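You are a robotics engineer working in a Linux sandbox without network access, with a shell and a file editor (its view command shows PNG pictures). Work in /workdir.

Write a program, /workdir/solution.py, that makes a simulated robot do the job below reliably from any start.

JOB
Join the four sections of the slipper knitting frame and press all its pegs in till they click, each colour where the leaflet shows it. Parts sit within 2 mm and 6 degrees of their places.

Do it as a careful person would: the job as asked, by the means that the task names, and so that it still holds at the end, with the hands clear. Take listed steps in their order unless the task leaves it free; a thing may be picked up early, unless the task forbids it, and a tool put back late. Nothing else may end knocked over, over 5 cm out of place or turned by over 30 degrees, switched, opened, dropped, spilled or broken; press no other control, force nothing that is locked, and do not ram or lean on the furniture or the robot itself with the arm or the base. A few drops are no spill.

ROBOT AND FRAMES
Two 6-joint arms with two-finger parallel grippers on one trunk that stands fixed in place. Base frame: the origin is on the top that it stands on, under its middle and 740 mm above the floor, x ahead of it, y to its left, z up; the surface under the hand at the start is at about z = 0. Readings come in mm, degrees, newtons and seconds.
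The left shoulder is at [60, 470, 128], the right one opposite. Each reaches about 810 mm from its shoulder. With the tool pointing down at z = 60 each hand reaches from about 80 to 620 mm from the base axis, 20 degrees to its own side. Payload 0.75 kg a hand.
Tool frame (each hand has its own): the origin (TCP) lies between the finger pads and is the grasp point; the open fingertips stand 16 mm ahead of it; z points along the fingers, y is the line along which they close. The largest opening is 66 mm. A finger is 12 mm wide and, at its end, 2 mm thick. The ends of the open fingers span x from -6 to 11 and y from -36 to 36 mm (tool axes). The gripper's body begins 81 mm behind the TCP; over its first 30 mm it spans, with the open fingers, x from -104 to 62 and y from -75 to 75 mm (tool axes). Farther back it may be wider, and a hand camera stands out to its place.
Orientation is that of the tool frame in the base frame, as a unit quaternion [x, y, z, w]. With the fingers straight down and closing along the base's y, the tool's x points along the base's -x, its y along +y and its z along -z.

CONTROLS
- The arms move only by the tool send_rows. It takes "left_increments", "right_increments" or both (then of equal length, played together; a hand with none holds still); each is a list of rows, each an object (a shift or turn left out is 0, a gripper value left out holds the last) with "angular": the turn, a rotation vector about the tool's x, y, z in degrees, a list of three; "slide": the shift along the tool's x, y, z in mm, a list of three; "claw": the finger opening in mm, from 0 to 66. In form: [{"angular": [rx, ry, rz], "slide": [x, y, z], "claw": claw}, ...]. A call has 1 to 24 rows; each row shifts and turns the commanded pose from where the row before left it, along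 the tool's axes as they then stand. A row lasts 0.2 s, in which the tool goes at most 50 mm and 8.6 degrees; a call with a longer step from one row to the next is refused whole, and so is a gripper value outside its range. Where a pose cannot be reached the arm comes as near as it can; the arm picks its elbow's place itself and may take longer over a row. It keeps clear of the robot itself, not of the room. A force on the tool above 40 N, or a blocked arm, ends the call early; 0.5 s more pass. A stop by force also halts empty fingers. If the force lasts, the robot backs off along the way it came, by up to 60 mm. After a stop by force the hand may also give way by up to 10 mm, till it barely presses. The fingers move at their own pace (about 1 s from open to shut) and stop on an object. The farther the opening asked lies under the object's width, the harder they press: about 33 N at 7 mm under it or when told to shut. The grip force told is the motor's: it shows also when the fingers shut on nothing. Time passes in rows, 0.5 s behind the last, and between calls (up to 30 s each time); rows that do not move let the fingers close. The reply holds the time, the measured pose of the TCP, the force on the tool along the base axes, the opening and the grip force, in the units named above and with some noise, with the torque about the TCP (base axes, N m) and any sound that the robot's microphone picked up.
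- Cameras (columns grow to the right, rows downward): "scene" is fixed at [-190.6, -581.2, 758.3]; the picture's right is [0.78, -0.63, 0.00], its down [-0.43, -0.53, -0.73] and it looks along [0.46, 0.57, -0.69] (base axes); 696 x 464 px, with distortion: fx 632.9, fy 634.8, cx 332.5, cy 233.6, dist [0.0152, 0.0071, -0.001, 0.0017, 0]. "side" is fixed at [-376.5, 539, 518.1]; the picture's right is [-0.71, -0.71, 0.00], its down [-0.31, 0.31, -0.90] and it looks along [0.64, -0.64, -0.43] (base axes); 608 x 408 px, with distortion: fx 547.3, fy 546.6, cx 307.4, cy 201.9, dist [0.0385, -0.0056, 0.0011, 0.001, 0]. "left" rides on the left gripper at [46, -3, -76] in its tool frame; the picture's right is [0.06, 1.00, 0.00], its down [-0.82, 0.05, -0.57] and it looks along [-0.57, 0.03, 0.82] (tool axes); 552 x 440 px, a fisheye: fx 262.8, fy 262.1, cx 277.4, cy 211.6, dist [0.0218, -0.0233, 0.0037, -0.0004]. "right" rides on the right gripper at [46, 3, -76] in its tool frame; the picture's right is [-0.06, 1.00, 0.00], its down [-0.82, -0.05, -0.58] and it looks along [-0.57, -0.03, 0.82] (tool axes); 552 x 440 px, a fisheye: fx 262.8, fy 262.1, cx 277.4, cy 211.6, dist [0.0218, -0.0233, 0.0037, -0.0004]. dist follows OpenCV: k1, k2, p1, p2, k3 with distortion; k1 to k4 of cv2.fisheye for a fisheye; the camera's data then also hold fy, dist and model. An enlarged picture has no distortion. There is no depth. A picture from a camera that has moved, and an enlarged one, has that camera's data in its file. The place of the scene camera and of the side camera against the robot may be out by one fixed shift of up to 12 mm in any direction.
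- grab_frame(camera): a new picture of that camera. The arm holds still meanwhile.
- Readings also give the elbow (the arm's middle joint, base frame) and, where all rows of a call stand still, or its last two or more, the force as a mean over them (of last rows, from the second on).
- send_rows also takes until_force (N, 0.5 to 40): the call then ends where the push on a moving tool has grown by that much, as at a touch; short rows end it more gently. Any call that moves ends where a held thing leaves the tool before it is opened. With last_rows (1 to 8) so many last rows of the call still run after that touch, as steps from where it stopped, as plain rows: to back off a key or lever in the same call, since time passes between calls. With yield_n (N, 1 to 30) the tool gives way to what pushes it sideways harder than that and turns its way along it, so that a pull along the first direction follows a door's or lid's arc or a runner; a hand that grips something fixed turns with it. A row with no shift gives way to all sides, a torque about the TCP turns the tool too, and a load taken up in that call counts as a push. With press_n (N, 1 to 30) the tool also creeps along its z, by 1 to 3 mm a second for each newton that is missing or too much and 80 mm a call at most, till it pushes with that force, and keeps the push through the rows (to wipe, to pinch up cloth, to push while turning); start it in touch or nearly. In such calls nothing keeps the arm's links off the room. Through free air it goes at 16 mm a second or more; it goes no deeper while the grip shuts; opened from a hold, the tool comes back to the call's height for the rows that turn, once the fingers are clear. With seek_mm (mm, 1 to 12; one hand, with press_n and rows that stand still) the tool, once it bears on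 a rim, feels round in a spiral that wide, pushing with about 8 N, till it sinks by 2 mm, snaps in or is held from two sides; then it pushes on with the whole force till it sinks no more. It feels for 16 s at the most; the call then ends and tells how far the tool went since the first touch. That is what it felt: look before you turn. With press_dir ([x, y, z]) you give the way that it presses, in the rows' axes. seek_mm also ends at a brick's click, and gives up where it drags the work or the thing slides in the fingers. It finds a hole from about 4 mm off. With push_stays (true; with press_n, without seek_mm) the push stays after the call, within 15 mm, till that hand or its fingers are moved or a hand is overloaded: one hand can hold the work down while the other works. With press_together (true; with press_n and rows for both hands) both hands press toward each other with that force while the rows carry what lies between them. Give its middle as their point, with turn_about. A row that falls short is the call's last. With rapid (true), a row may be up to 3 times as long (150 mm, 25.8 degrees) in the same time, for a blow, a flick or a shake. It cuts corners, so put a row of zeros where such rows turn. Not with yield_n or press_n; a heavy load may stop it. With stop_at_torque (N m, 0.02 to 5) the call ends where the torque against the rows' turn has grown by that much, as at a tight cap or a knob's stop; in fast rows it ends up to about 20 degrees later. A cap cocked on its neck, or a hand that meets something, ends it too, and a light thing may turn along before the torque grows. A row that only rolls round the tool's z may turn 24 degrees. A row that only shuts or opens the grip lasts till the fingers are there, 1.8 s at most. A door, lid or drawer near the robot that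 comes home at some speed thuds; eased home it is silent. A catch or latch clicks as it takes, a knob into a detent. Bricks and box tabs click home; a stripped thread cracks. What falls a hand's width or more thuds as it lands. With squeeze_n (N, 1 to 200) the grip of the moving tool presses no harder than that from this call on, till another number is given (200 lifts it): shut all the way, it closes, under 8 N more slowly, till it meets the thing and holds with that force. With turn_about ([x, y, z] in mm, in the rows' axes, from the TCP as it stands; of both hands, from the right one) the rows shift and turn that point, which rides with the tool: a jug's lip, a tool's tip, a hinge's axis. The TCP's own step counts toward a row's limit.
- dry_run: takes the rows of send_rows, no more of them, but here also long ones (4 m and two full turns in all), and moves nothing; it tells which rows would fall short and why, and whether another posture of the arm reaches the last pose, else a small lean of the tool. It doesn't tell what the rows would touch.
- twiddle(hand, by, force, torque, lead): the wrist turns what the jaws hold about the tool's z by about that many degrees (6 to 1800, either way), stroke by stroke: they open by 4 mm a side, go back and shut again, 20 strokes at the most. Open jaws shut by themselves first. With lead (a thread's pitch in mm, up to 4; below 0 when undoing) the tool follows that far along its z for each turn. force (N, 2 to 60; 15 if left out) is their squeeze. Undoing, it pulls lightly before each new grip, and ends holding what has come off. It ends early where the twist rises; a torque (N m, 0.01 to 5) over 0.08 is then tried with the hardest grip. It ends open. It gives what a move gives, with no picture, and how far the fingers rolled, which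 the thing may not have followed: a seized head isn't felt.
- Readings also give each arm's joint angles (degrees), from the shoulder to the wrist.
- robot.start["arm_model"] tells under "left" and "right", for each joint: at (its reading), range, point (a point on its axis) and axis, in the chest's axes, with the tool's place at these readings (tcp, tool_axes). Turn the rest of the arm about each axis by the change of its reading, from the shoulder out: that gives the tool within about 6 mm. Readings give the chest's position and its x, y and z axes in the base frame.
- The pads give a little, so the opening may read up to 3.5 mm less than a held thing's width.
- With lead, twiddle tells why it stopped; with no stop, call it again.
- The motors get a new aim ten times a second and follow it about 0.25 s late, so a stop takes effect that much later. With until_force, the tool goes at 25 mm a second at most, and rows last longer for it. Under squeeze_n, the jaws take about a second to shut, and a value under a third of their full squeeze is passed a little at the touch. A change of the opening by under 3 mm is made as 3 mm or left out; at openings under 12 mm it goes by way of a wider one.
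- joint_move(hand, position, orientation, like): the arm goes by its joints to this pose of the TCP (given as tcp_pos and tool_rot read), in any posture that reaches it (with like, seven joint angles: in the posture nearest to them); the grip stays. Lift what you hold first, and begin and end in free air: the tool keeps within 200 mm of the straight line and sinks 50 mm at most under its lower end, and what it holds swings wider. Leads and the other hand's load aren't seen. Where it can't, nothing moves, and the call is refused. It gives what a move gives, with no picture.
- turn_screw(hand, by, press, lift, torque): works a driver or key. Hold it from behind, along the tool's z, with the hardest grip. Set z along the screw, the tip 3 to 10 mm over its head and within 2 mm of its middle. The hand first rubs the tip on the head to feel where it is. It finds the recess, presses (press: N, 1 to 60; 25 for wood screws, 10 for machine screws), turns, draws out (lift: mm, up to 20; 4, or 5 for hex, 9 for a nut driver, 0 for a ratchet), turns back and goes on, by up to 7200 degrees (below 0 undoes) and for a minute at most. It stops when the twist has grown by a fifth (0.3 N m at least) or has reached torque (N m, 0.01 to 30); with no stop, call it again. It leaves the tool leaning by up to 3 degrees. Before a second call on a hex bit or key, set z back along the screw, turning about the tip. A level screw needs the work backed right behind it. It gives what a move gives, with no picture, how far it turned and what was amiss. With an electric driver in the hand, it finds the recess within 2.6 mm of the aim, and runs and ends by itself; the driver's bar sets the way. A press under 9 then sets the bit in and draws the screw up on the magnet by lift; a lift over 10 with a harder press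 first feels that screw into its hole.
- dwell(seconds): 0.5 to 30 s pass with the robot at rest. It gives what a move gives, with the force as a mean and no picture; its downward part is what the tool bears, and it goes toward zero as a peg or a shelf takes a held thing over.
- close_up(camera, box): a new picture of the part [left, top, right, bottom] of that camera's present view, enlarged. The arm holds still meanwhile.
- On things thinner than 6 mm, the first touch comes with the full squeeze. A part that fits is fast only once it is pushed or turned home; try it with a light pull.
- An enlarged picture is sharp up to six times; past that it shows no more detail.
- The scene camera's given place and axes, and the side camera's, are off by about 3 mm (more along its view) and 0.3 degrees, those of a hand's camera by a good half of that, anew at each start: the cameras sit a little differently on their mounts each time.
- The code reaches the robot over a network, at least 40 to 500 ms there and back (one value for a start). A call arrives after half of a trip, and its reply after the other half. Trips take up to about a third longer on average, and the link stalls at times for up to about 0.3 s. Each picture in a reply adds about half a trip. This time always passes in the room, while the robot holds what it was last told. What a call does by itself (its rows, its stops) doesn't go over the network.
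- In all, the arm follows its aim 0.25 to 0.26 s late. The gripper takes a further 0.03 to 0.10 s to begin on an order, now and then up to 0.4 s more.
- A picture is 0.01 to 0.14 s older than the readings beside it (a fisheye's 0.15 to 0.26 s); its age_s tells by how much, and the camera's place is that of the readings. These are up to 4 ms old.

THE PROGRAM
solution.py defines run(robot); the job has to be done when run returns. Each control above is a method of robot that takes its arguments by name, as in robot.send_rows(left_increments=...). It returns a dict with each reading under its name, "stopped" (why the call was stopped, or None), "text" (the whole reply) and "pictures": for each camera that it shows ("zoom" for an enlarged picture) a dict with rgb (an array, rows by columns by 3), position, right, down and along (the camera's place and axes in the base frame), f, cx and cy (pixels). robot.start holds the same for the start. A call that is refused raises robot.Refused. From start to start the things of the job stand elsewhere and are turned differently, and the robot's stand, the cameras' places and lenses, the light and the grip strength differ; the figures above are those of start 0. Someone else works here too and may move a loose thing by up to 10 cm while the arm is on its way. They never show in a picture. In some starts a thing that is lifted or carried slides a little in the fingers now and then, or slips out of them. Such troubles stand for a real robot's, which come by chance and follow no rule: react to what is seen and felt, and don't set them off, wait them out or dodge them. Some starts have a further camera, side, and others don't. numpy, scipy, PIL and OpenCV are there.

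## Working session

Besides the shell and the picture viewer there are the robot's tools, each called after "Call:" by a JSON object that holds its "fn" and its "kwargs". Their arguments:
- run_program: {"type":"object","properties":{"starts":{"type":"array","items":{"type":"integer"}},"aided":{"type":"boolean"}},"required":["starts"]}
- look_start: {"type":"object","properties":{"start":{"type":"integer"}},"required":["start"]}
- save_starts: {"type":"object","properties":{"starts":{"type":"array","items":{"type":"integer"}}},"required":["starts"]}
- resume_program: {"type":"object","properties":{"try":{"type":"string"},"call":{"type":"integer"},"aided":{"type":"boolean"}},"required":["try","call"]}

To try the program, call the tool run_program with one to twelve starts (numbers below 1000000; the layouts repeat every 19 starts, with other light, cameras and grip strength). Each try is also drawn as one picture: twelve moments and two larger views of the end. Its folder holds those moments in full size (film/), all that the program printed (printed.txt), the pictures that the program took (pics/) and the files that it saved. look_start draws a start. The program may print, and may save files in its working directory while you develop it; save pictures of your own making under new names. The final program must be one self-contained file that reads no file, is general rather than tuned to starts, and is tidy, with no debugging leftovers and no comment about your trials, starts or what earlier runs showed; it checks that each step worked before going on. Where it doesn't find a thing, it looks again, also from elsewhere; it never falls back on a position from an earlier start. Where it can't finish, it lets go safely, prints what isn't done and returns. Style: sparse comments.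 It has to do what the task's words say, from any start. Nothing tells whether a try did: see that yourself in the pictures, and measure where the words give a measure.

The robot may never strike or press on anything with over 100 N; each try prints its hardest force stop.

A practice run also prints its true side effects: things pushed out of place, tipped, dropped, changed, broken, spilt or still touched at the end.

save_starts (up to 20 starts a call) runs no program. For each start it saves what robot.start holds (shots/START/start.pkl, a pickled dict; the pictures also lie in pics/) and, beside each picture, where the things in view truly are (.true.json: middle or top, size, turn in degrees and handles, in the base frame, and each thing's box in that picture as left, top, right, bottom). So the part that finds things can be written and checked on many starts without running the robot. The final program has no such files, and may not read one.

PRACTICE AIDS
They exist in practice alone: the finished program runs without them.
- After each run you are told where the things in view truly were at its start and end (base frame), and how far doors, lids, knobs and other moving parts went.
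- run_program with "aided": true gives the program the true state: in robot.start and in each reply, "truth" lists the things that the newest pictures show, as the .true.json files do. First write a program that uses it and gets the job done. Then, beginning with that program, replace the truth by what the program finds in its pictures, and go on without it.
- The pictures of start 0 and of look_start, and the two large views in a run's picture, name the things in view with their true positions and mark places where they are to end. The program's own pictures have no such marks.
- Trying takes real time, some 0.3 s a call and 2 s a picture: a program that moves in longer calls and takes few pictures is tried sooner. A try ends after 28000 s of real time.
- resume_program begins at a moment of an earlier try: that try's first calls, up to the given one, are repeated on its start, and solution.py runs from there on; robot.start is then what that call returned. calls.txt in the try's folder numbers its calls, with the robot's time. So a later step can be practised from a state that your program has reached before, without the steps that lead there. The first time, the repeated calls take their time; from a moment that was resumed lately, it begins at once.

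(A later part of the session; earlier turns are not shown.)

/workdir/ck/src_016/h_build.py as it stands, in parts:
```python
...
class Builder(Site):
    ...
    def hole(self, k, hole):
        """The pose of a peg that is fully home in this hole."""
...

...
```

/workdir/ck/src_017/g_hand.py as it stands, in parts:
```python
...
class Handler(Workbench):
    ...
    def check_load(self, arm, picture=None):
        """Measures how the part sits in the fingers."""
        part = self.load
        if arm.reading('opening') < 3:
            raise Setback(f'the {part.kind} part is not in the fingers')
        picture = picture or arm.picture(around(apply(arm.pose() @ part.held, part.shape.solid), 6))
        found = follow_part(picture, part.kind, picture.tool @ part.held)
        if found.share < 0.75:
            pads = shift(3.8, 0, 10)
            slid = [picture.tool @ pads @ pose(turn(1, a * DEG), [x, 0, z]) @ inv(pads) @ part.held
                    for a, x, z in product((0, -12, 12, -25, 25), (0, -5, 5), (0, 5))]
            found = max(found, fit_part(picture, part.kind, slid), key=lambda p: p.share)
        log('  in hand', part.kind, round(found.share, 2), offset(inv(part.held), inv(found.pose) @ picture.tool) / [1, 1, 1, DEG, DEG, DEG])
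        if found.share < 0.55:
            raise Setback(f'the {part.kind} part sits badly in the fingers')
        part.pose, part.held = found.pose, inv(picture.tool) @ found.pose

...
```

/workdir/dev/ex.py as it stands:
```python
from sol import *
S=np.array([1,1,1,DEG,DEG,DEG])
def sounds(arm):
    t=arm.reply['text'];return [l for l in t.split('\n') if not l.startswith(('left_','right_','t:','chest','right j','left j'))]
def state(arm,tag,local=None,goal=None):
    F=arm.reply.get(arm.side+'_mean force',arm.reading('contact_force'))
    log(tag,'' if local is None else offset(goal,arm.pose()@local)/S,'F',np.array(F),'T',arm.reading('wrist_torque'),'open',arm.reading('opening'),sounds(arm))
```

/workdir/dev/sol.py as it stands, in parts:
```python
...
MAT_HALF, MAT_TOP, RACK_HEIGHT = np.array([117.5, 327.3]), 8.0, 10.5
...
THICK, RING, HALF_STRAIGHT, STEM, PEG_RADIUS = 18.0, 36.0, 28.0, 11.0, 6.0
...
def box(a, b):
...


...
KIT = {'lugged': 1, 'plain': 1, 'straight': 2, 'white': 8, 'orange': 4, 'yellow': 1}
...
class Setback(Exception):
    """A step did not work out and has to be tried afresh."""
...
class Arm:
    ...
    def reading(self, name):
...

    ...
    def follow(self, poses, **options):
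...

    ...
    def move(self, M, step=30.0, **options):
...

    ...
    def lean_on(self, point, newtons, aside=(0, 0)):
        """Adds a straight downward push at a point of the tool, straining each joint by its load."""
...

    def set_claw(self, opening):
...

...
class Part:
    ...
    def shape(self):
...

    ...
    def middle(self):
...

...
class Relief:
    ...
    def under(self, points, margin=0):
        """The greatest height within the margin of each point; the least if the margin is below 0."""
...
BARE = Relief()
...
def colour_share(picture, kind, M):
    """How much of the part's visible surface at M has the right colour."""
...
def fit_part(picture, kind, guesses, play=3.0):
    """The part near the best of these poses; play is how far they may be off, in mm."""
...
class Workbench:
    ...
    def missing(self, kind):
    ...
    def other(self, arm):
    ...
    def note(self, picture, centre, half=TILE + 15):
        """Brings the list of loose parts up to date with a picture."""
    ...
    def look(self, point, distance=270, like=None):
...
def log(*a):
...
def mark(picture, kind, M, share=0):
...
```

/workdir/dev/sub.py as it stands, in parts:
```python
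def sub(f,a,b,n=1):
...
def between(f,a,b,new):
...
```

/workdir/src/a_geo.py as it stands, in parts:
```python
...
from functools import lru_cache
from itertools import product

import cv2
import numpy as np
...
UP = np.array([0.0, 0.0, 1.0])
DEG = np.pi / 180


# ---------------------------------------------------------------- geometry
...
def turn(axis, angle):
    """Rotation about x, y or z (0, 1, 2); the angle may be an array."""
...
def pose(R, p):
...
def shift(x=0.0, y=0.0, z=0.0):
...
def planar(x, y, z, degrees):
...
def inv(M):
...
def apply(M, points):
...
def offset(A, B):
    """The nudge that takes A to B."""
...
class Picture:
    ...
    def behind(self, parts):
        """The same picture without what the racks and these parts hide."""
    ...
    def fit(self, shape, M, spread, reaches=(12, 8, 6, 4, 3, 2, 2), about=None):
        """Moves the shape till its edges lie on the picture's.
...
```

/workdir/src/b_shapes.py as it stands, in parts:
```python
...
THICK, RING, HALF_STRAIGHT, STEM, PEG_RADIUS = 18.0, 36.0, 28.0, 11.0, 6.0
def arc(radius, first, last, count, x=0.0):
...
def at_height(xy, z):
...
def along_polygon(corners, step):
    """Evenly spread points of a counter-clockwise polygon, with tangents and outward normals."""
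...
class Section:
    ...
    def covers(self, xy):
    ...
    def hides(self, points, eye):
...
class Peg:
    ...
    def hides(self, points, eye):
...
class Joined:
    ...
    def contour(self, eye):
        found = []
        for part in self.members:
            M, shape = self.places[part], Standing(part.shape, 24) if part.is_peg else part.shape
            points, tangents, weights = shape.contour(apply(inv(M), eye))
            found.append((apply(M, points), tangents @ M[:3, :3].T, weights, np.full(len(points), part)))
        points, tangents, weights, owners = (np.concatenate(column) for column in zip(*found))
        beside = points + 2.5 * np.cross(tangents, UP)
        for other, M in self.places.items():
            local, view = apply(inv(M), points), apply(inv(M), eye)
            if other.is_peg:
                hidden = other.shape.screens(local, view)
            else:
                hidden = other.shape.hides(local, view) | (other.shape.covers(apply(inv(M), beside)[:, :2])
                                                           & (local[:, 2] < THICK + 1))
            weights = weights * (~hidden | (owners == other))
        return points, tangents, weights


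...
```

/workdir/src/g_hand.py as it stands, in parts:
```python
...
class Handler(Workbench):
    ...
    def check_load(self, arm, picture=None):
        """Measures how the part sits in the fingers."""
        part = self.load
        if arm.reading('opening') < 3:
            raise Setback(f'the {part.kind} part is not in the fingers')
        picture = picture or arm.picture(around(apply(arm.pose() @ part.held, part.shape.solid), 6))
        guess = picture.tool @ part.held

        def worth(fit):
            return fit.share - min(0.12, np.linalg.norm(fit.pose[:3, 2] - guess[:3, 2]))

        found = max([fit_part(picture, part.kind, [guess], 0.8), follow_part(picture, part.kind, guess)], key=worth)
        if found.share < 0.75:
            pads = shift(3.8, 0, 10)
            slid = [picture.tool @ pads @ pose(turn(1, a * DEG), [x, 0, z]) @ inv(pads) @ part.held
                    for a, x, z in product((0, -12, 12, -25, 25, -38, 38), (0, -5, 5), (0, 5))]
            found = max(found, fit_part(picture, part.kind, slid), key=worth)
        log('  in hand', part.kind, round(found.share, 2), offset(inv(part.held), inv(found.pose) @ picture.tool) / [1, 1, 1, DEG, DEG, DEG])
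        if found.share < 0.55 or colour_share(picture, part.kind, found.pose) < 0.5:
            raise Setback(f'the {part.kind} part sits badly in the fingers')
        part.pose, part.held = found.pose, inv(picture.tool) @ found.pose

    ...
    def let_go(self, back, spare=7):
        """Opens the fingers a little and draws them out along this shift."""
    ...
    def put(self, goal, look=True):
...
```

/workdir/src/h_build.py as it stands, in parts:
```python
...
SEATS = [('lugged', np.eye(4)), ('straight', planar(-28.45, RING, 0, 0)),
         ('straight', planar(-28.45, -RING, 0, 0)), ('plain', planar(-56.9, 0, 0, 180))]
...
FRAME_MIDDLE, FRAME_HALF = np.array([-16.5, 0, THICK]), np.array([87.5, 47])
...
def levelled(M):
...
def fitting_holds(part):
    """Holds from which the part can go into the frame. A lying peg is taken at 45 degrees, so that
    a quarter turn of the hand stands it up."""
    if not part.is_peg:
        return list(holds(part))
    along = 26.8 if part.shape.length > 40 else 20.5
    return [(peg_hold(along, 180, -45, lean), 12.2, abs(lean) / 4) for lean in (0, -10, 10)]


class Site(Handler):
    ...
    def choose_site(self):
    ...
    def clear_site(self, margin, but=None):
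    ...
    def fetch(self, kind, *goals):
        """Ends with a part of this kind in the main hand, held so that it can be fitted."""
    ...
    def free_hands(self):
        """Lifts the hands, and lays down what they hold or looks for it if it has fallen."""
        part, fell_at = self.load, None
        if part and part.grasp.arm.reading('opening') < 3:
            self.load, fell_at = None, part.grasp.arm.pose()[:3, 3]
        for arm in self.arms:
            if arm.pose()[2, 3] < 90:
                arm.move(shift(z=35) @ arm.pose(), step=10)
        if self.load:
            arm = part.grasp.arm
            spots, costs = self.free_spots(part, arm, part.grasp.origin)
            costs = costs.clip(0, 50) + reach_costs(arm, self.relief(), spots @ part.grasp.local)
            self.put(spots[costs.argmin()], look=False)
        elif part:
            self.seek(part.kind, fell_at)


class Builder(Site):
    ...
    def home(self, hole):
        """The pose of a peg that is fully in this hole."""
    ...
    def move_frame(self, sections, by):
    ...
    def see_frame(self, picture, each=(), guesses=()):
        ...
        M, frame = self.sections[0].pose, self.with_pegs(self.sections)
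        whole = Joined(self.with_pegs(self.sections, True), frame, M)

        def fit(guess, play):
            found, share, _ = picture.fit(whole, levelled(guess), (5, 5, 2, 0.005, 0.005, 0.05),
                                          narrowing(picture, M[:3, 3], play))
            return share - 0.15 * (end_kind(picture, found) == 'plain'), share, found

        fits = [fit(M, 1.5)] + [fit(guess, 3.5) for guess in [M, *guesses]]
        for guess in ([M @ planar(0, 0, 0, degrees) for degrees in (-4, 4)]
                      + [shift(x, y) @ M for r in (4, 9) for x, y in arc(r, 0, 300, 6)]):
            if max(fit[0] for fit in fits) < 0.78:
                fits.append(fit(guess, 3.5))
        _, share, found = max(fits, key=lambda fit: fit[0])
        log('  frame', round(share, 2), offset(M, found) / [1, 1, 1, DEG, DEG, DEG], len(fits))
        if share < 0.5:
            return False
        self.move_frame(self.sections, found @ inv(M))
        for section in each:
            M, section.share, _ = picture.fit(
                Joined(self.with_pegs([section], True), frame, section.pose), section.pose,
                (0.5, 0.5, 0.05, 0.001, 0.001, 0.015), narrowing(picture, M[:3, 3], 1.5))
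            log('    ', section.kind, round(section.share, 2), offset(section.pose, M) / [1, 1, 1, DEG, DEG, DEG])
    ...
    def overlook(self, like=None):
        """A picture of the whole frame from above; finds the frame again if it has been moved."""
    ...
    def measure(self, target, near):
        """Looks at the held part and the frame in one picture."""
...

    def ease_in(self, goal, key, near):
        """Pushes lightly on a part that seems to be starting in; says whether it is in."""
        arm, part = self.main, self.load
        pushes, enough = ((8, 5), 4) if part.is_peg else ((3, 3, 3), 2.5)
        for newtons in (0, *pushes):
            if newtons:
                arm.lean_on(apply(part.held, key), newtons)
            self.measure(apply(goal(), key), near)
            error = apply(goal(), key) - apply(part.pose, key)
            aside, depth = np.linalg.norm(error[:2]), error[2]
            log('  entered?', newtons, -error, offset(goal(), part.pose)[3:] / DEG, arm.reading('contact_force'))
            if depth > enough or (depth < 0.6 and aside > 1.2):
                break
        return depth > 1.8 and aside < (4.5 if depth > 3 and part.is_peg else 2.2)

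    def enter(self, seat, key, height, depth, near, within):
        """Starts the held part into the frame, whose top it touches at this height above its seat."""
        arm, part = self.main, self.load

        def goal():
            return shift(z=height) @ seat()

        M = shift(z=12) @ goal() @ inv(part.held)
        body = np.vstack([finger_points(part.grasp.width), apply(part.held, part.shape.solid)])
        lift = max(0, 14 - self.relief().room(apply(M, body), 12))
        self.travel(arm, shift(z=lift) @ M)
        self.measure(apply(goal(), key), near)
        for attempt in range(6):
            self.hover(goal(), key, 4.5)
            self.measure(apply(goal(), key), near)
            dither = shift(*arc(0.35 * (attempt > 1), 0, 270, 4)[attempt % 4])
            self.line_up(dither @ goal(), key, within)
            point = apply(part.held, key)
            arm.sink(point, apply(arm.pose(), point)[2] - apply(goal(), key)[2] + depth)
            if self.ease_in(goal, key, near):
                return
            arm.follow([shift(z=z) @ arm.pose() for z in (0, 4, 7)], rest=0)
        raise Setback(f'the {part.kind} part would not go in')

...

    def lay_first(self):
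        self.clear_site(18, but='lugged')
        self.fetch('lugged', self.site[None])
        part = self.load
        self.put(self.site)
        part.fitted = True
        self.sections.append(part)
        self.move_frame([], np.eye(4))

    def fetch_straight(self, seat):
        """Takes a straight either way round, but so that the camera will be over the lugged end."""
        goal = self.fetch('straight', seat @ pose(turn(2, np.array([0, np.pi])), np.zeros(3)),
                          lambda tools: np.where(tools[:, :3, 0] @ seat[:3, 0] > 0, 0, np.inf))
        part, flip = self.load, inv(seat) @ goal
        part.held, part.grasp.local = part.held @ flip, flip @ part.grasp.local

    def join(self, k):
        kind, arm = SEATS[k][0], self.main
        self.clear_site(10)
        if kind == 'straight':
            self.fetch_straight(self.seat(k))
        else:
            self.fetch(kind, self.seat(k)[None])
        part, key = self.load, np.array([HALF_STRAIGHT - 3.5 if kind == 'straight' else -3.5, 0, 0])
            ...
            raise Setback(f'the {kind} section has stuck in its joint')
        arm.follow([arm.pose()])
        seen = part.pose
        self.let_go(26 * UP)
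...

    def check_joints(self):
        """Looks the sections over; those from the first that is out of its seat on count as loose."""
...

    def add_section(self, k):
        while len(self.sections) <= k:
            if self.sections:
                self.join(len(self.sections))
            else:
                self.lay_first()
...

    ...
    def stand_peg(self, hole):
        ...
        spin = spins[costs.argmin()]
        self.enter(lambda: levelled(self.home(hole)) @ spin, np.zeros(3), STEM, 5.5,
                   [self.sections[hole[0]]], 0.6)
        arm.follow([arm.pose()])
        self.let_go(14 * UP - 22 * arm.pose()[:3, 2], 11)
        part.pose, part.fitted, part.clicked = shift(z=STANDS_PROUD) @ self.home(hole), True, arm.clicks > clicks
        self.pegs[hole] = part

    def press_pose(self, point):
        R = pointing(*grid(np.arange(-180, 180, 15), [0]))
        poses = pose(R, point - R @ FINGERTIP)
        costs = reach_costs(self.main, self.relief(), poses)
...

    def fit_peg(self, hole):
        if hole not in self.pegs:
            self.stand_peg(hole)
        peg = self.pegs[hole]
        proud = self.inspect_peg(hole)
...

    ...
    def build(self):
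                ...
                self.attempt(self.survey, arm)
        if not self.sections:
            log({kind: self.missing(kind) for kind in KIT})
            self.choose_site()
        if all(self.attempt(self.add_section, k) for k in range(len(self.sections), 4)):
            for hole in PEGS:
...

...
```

View /workdir/v/a.png

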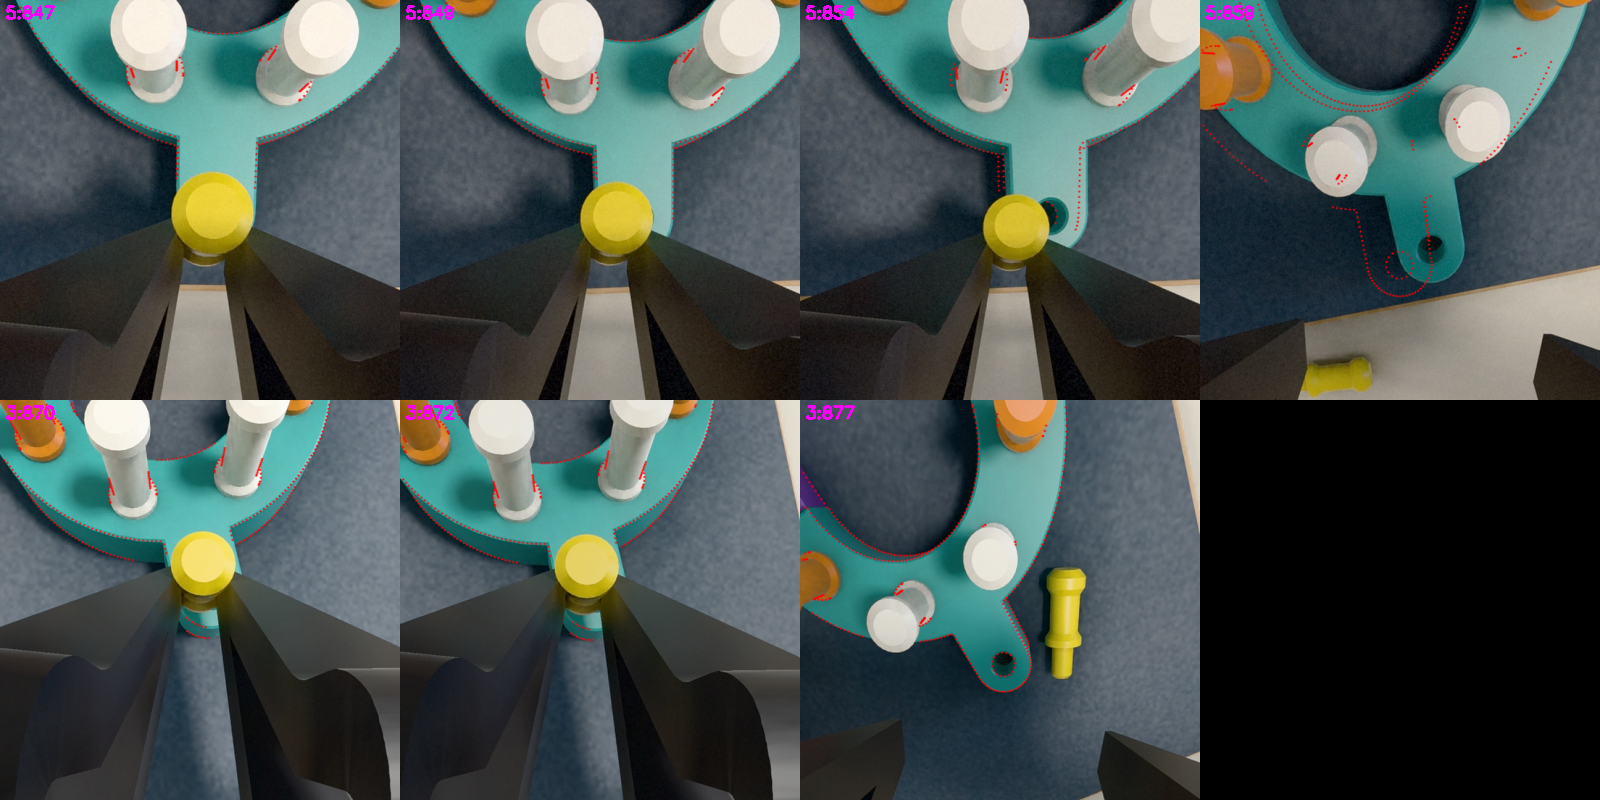

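```bash
cd /workdir && cat > /tmp/p4.py <<'EOF'
from sub import *
sub('b_shapes.py','''        beside = points + 2.5 * np.cross(tangents, UP)
''','''        beside = points + 2.5 * np.cross(tangents, UP)
        of_section = np.array([not part.is_peg for part in owners])
''')
sub('b_shapes.py','''                hidden = other.shape.hides(local, view) | (other.shape.covers(apply(inv(M), beside)[:, :2])
                                                           & (local[:, 2] < THICK + 1))
''','''                hidden = of_section & (other.shape.hides(local, view)
                                       | other.shape.covers(apply(inv(M), beside)[:, :2]))
''')
between('h_build.py','        fits = [fit(M, 1.5)]',"        log('  frame'",'''        best = max([fit(M, 1.5)] + [fit(guess, 3.5) for guess in [M, *guesses]], key=first)
        for guess in [shift(x, y) @ M @ planar(0, 0, 0, degrees) for x, y, degrees in
                      [(0, 0, -4), (0, 0, 4)] + [(x, y, 0) for r in (4, 9) for x, y in arc(r, 0, 300, 6)]]:
            if best[0] < 0.78:
                best = max(best, fit(guess, 3.5), key=first)
        if best[0] < 0.78:
            best = max(best, fit(best[2], 3.5), key=first)
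        _, share, found = best
''')
sub('h_build.py',", len(fits))",")")
sub('a_geo.py','from itertools import product\n','from itertools import product\nfrom operator import itemgetter\n')
sub('a_geo.py','DEG = np.pi / 180\n','DEG = np.pi / 180\nfirst = itemgetter(0)\n')
EOF
PYTHONPATH=dev python /tmp/p4.py; grep -n "first" src/*.py | grep -v "first_base\|lay_first\|#\|\"\"\"" | cut -c1-140
```

```text
src/a_geo.py:17:first = itemgetter(0)
src/a_geo.py:212:        spread is how far each nudge of the first guess may be off. Gives the pose, the share
src/b_shapes.py:11:def arc(radius, first, last, count, x=0.0):
src/b_shapes.py:12:    t = np.linspace(first, last, count) * DEG
src/h_build.py:82:        first = [self.best_grasp(arm, part, holds(part)) for part in parts for arm in self.arms]
src/h_build.py:84:        for grasp in sorted(filter(None, first), key=lambda grasp: grasp.cost)[:3]:
src/h_build.py:173:        best = max([fit(M, 1.5)] + [fit(guess, 3.5) for guess in [M, *guesses]], key=first)
src/h_build.py:177:                best = max(best, fit(guess, 3.5), key=first)
src/h_build.py:179:            best = max(best, fit(best[2], 3.5), key=first)
src/h_build.py:505:        names = ['lugged end', 'first straight', 'second straight', 'plain end']
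```

```bash
cd /workdir && cat > /tmp/p5.py <<'EOF'
from sub import *
sub('a_geo.py','first = itemgetter(0)','by_score = itemgetter(0)')
sub('h_build.py','key=first)','key=by_score)',0)
# in hand: no colour test
between('g_hand.py','        found = max([fit_part(picture, part.kind, [guess], 0.8)',"        log('  in hand'",'''        pads = picture.tool @ shift(3.8, 0, 10)
        slid = [pads @ pose(turn(1, a * DEG), [x, 0, z]) @ inv(pads) @ guess
                for a, x, z in product((0, -12, 12, -25, 25, -38, 38), (0, -5, 5), (0, 5))]
        found = max((fit_part(picture, part.kind, [guess], play) for play in (0.8, 3)), key=worth)
        for guesses in ([shift(x, y) @ guess for x, y in arc(3, 0, 300, 6)], slid):
            if found.share < 0.75:
                found = max(found, fit_part(picture, part.kind, guesses), key=worth)
        mark(picture, part.kind, found.pose, found.share)
''')
sub('g_hand.py','if found.share < 0.55 or colour_share(picture, part.kind, found.pose) < 0.5:','if found.share < 0.55:')
sub('h_build.py','if part.shape.length > 40 else 20.5','if part.shape.length > 40 else 22.5')
# entry
between('h_build.py','    def ease_in(self','    def enter(self','''    def ease_in(self, goal, key, near):
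        """Pushes lightly on a part that seems to be starting in; says whether it is in."""
        arm, part = self.main, self.load
        pushes, enough = ((8, 5), 4) if part.is_peg else ((3, 3, 3), 2.2)
        tips = key + np.outer([-1, 1], [0, RING * (part.kind == 'plain'), 0])
        for newtons in (0, *pushes):
            if newtons:
                arm.lean_on(apply(part.held, key), newtons)
            self.measure(apply(goal(), key), near)
            errors = apply(goal(), tips) - apply(part.pose, tips)
            aside, depth = np.linalg.norm(errors[:, :2], axis=1).max(), errors[:, 2].min()
            log('  entered?', newtons, -errors.mean(0), round(depth, 1), offset(goal(), part.pose)[3:] / DEG, arm.reading('contact_force'))
            if depth > enough or (depth < 0.6 and (aside > 1.2 or np.ptp(errors[:, 2]) > 2)):
                break
        return depth > 1.6 and (part.is_peg or aside < 3)

''')
sub('h_build.py','dither = shift(*arc(0.35 * (attempt > 1), 0, 270, 4)[attempt % 4])','dither = shift(*arc(0.5 * (attempt > 1), 0, 270, 4)[attempt % 4])')
between('h_build.py','        self.enter(lambda: levelled(self.home(hole)) @ spin',"        arm.follow([arm.pose()])\n        self.let_go(14",'''        try:
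            self.enter(lambda: levelled(self.home(hole)) @ spin, np.zeros(3), STEM, 5.5,
                       [self.sections[hole[0]]], 0.6)
        except Setback:
            # Drawing a peg out of its hole would lift the section, so it is left there.
            x, y, z = offset(self.home(hole), arm.pose() @ part.held)[:3]
            if np.hypot(x, y) > 4 or z > STEM + (8 if arm.reading('opening') < 3 else -1.6):
                raise
            log('  left in the hole', x, y, z)
''')
sub('h_build.py','''        part, fell_at = self.load, None
        if part and part.grasp.arm.reading('opening') < 3:
            self.load, fell_at = None, part.grasp.arm.pose()[:3, 3]
        for arm in self.arms:
            if arm.pose()[2, 3] < 90:
                arm.move(shift(z=35) @ arm.pose(), step=10)
''','''        part, fell_at = self.load, None
        if part:
            part.grasp.arm.set_claw(0)
            if part.grasp.arm.reading('opening') < 3:
                self.load, fell_at = None, part.grasp.arm.pose()[:3, 3]
        for arm in self.arms:
            if arm.pose()[2, 3] < 90:
                arm.follow([shift(z=z) @ arm.pose() for z in (0, 3, 6, 10, 15, 24, 35)])
''')
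between('h_build.py','    def check_joints(self','    def add_section','''    def loosen(self, k):
        """Counts the sections from k on as loose again, unless they have pegs in them."""
        if all(hole[0] < k for hole in self.pegs):
            for part in self.sections[k:]:
                part.fitted = False
            del self.sections[k:]
            self.look(apply(self.site, FRAME_MIDDLE))

    def check_joints(self):
        """Looks over the sections and what lies near them."""
        try:
            picture = self.overlook()
        except Setback:
            self.loosen(0)
            raise
        log('  joined', [offset(self.sections[0].pose @ SEATS[n][1], s.pose) / [1, 1, 1, DEG, DEG, DEG] for n, s in enumerate(self.sections)][1:])
        for k, section in enumerate(self.sections):
            error = offset(self.sections[0].pose @ SEATS[k][1], section.pose)
            colour = colour_share(picture.behind(self.pegs.values()), section.kind, section.pose)
            if (min(section.share, colour) < 0.5 or np.linalg.norm(error[:3]) > 4 or abs(error[5]) > 5 * DEG
                    or (len(self.sections) == 1 and not self.well_placed(section))):
                log('  out of seat', section.share, colour)
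                self.loosen(k)
                raise Setback(f'the {section.kind} section is not in its seat')
        self.note(picture, apply(self.site, FRAME_MIDDLE))

''')
between('h_build.py','    def lay_first(self','    def fetch_straight','''    def well_placed(self, lugged):
        """Whether the frame that starts with this end will lie flat on the mat."""
        points = apply(lugged.pose, at_height(along_polygon(box(*FRAME_HALF - 6), 5)[0], 0) + FRAME_MIDDLE)
        return (BARE.under(points) == MAT_TOP).all() and lugged.middle[2] < MAT_TOP + THICK / 2 + 4

    def lay_first(self):
        self.choose_site()
        self.clear_site(18, but='lugged')
        self.fetch('lugged', self.site[None])
        part = self.load
        self.put(self.site)
        part.fitted = True
        self.sections.append(part)
        self.move_frame([], np.eye(4))

''')
sub('h_build.py','''        if not self.sections:
            log({kind: self.missing(kind) for kind in KIT})
            self.choose_site()
''','''        log({kind: self.missing(kind) for kind in KIT})
''')
sub('h_build.py','''                    if self.sections:
                        self.overlook()
''','''                    if self.sections:
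                        self.check_joints()
''')
sub('h_build.py','''    def fit_peg(self, hole):
''','''    def fit_peg(self, hole):
        if len(self.sections) < 4:
            self.add_section(3)
''')
EOF
PYTHONPATH=dev python /tmp/p5.py && ./build.sh; cd dev; python t21.py 18:5:847-859 18:3:870-877 18:12:700-760 | grep old; /usr/bin/time -v python t19.py ../runs/018_start4:97 2>&1 | grep "Maximum res\|lugged'"
```

```text
5 847 old [-20.8  308.87  25.56] new [-26.62 309.04  26.5   90.09   0.77] ptp [0.   0.   0.02 0.   0.01] 2.31
5 849 old [-20.46 308.83  25.32] new [-26.79 309.05  25.99  90.17   0.81] ptp [0.   0.   0.01 0.01 0.01] 0.93
5 854 old [-25.1  308.78  25.5 ] new [-29.64 308.78  26.12  91.28   0.82] ptp [6.08 4.08 1.31 2.48 0.11] 2.3
5 859 old [-24.21 308.95  25.87] new [-29.54 308.84  26.75  91.37   0.92] ptp [9.37 2.77 1.92 4.1  0.02] 1.21
3 870 old [-49.22 257.34  24.56] new [-49.08 257.43  25.32  93.4    0.82] ptp [0.   0.   0.02 0.01 0.01] 1.0
3 872 old [-49.18 257.39  24.66] new [-48.99 257.47  25.32  93.33   0.84] ptp [0.   0.   0.01 0.   0.01] 0.96
3 877 old [-48.32 258.05  25.57] new [-48.3  257.96  26.15  93.58   0.95] ptp [0.   0.   0.02 0.01 0.  ] 0.61
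12 701 old [-40.44 282.47  25.4 ] new [-40.59 283.07  25.22  88.61   0.  ] ptp [0.02 0.03 0.08 0.01 0.  ] 0.38
12 703 old [-40.57 282.91  25.01] new [-40.76 283.29  24.89  88.63   0.  ] ptp [0.04 0.02 0.15 0.02 0.  ] 0.29
12 705 old [-40.9  283.68  25.9 ] new [-41.14 282.93  25.72  88.75   0.  ] ptp [0.02 0.02 0.03 0.01 0.  ] 0.36
12 707 old [-40.99 283.8   26.04] new [-41.09 283.11  25.84  88.74   0.  ] ptp [0.   0.01 0.02 0.   0.  ] 0.35
12 712 old [-41.2  283.84  25.21] new [-41.38 282.91  25.55  88.89   0.  ] ptp [0.01 0.02 0.11 0.02 0.  ] 1.94
12 752 old [-40.78 283.65  25.45] new [-40.8  283.64  25.38  88.61   0.  ] ptp [0.05 0.   0.06 0.03 0.  ] 0.27
12 755 old [-40.76 283.74  26.04] new [-40.75 283.73  25.92  88.61   0.  ] ptp [0.02 0.   0.04 0.02 0.  ] 0.33
12 758 old [-40.78 282.95  25.58] new [-40.86 282.95  25.5   88.74   0.  ] ptp [0.03 0.   0.06 0.02 0.  ] 0.48
12 760 old [-40.59 282.72  25.76] new [-40.68 282.72  25.6   88.72   0.  ] ptp [0.03 0.   0.12 0.02 0.  ] 0.46
```

```bash
cd /workdir; cat solution.py; cat build.sh; wc -l src/*.py dev/hooks.py; free -m
```

```text
import sys; sys.path.insert(0,'/workdir/dev')
from ex import *
def body(robot,job):
    DEV['most']=10; DEV['until']=3500
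    job=job or Builder(robot)
    job.build(); job.attempt(job.stand_clear); print(job.undone()); log('DONE', job.undone())
def run(robot): dev_run(robot,body)
#!/bin/bash
cd /workdir; cat src/*.py dev/hooks.py > dev/sol.py; python -c "import sys; sys.path.insert(0,'dev'); import sol"
   235 src/a_geo.py
   235 src/b_shapes.py
   313 src/c_arm.py
    91 src/d_room.py
   265 src/e_see.py
   181 src/f_job.py
   208 src/g_hand.py
   545 src/h_build.py
    48 dev/hooks.py
  2121 total
               total        used        free      shared  buff/cache   available
Mem:            3984         348        3377          13         491        3635
Swap:              0           0           0
```

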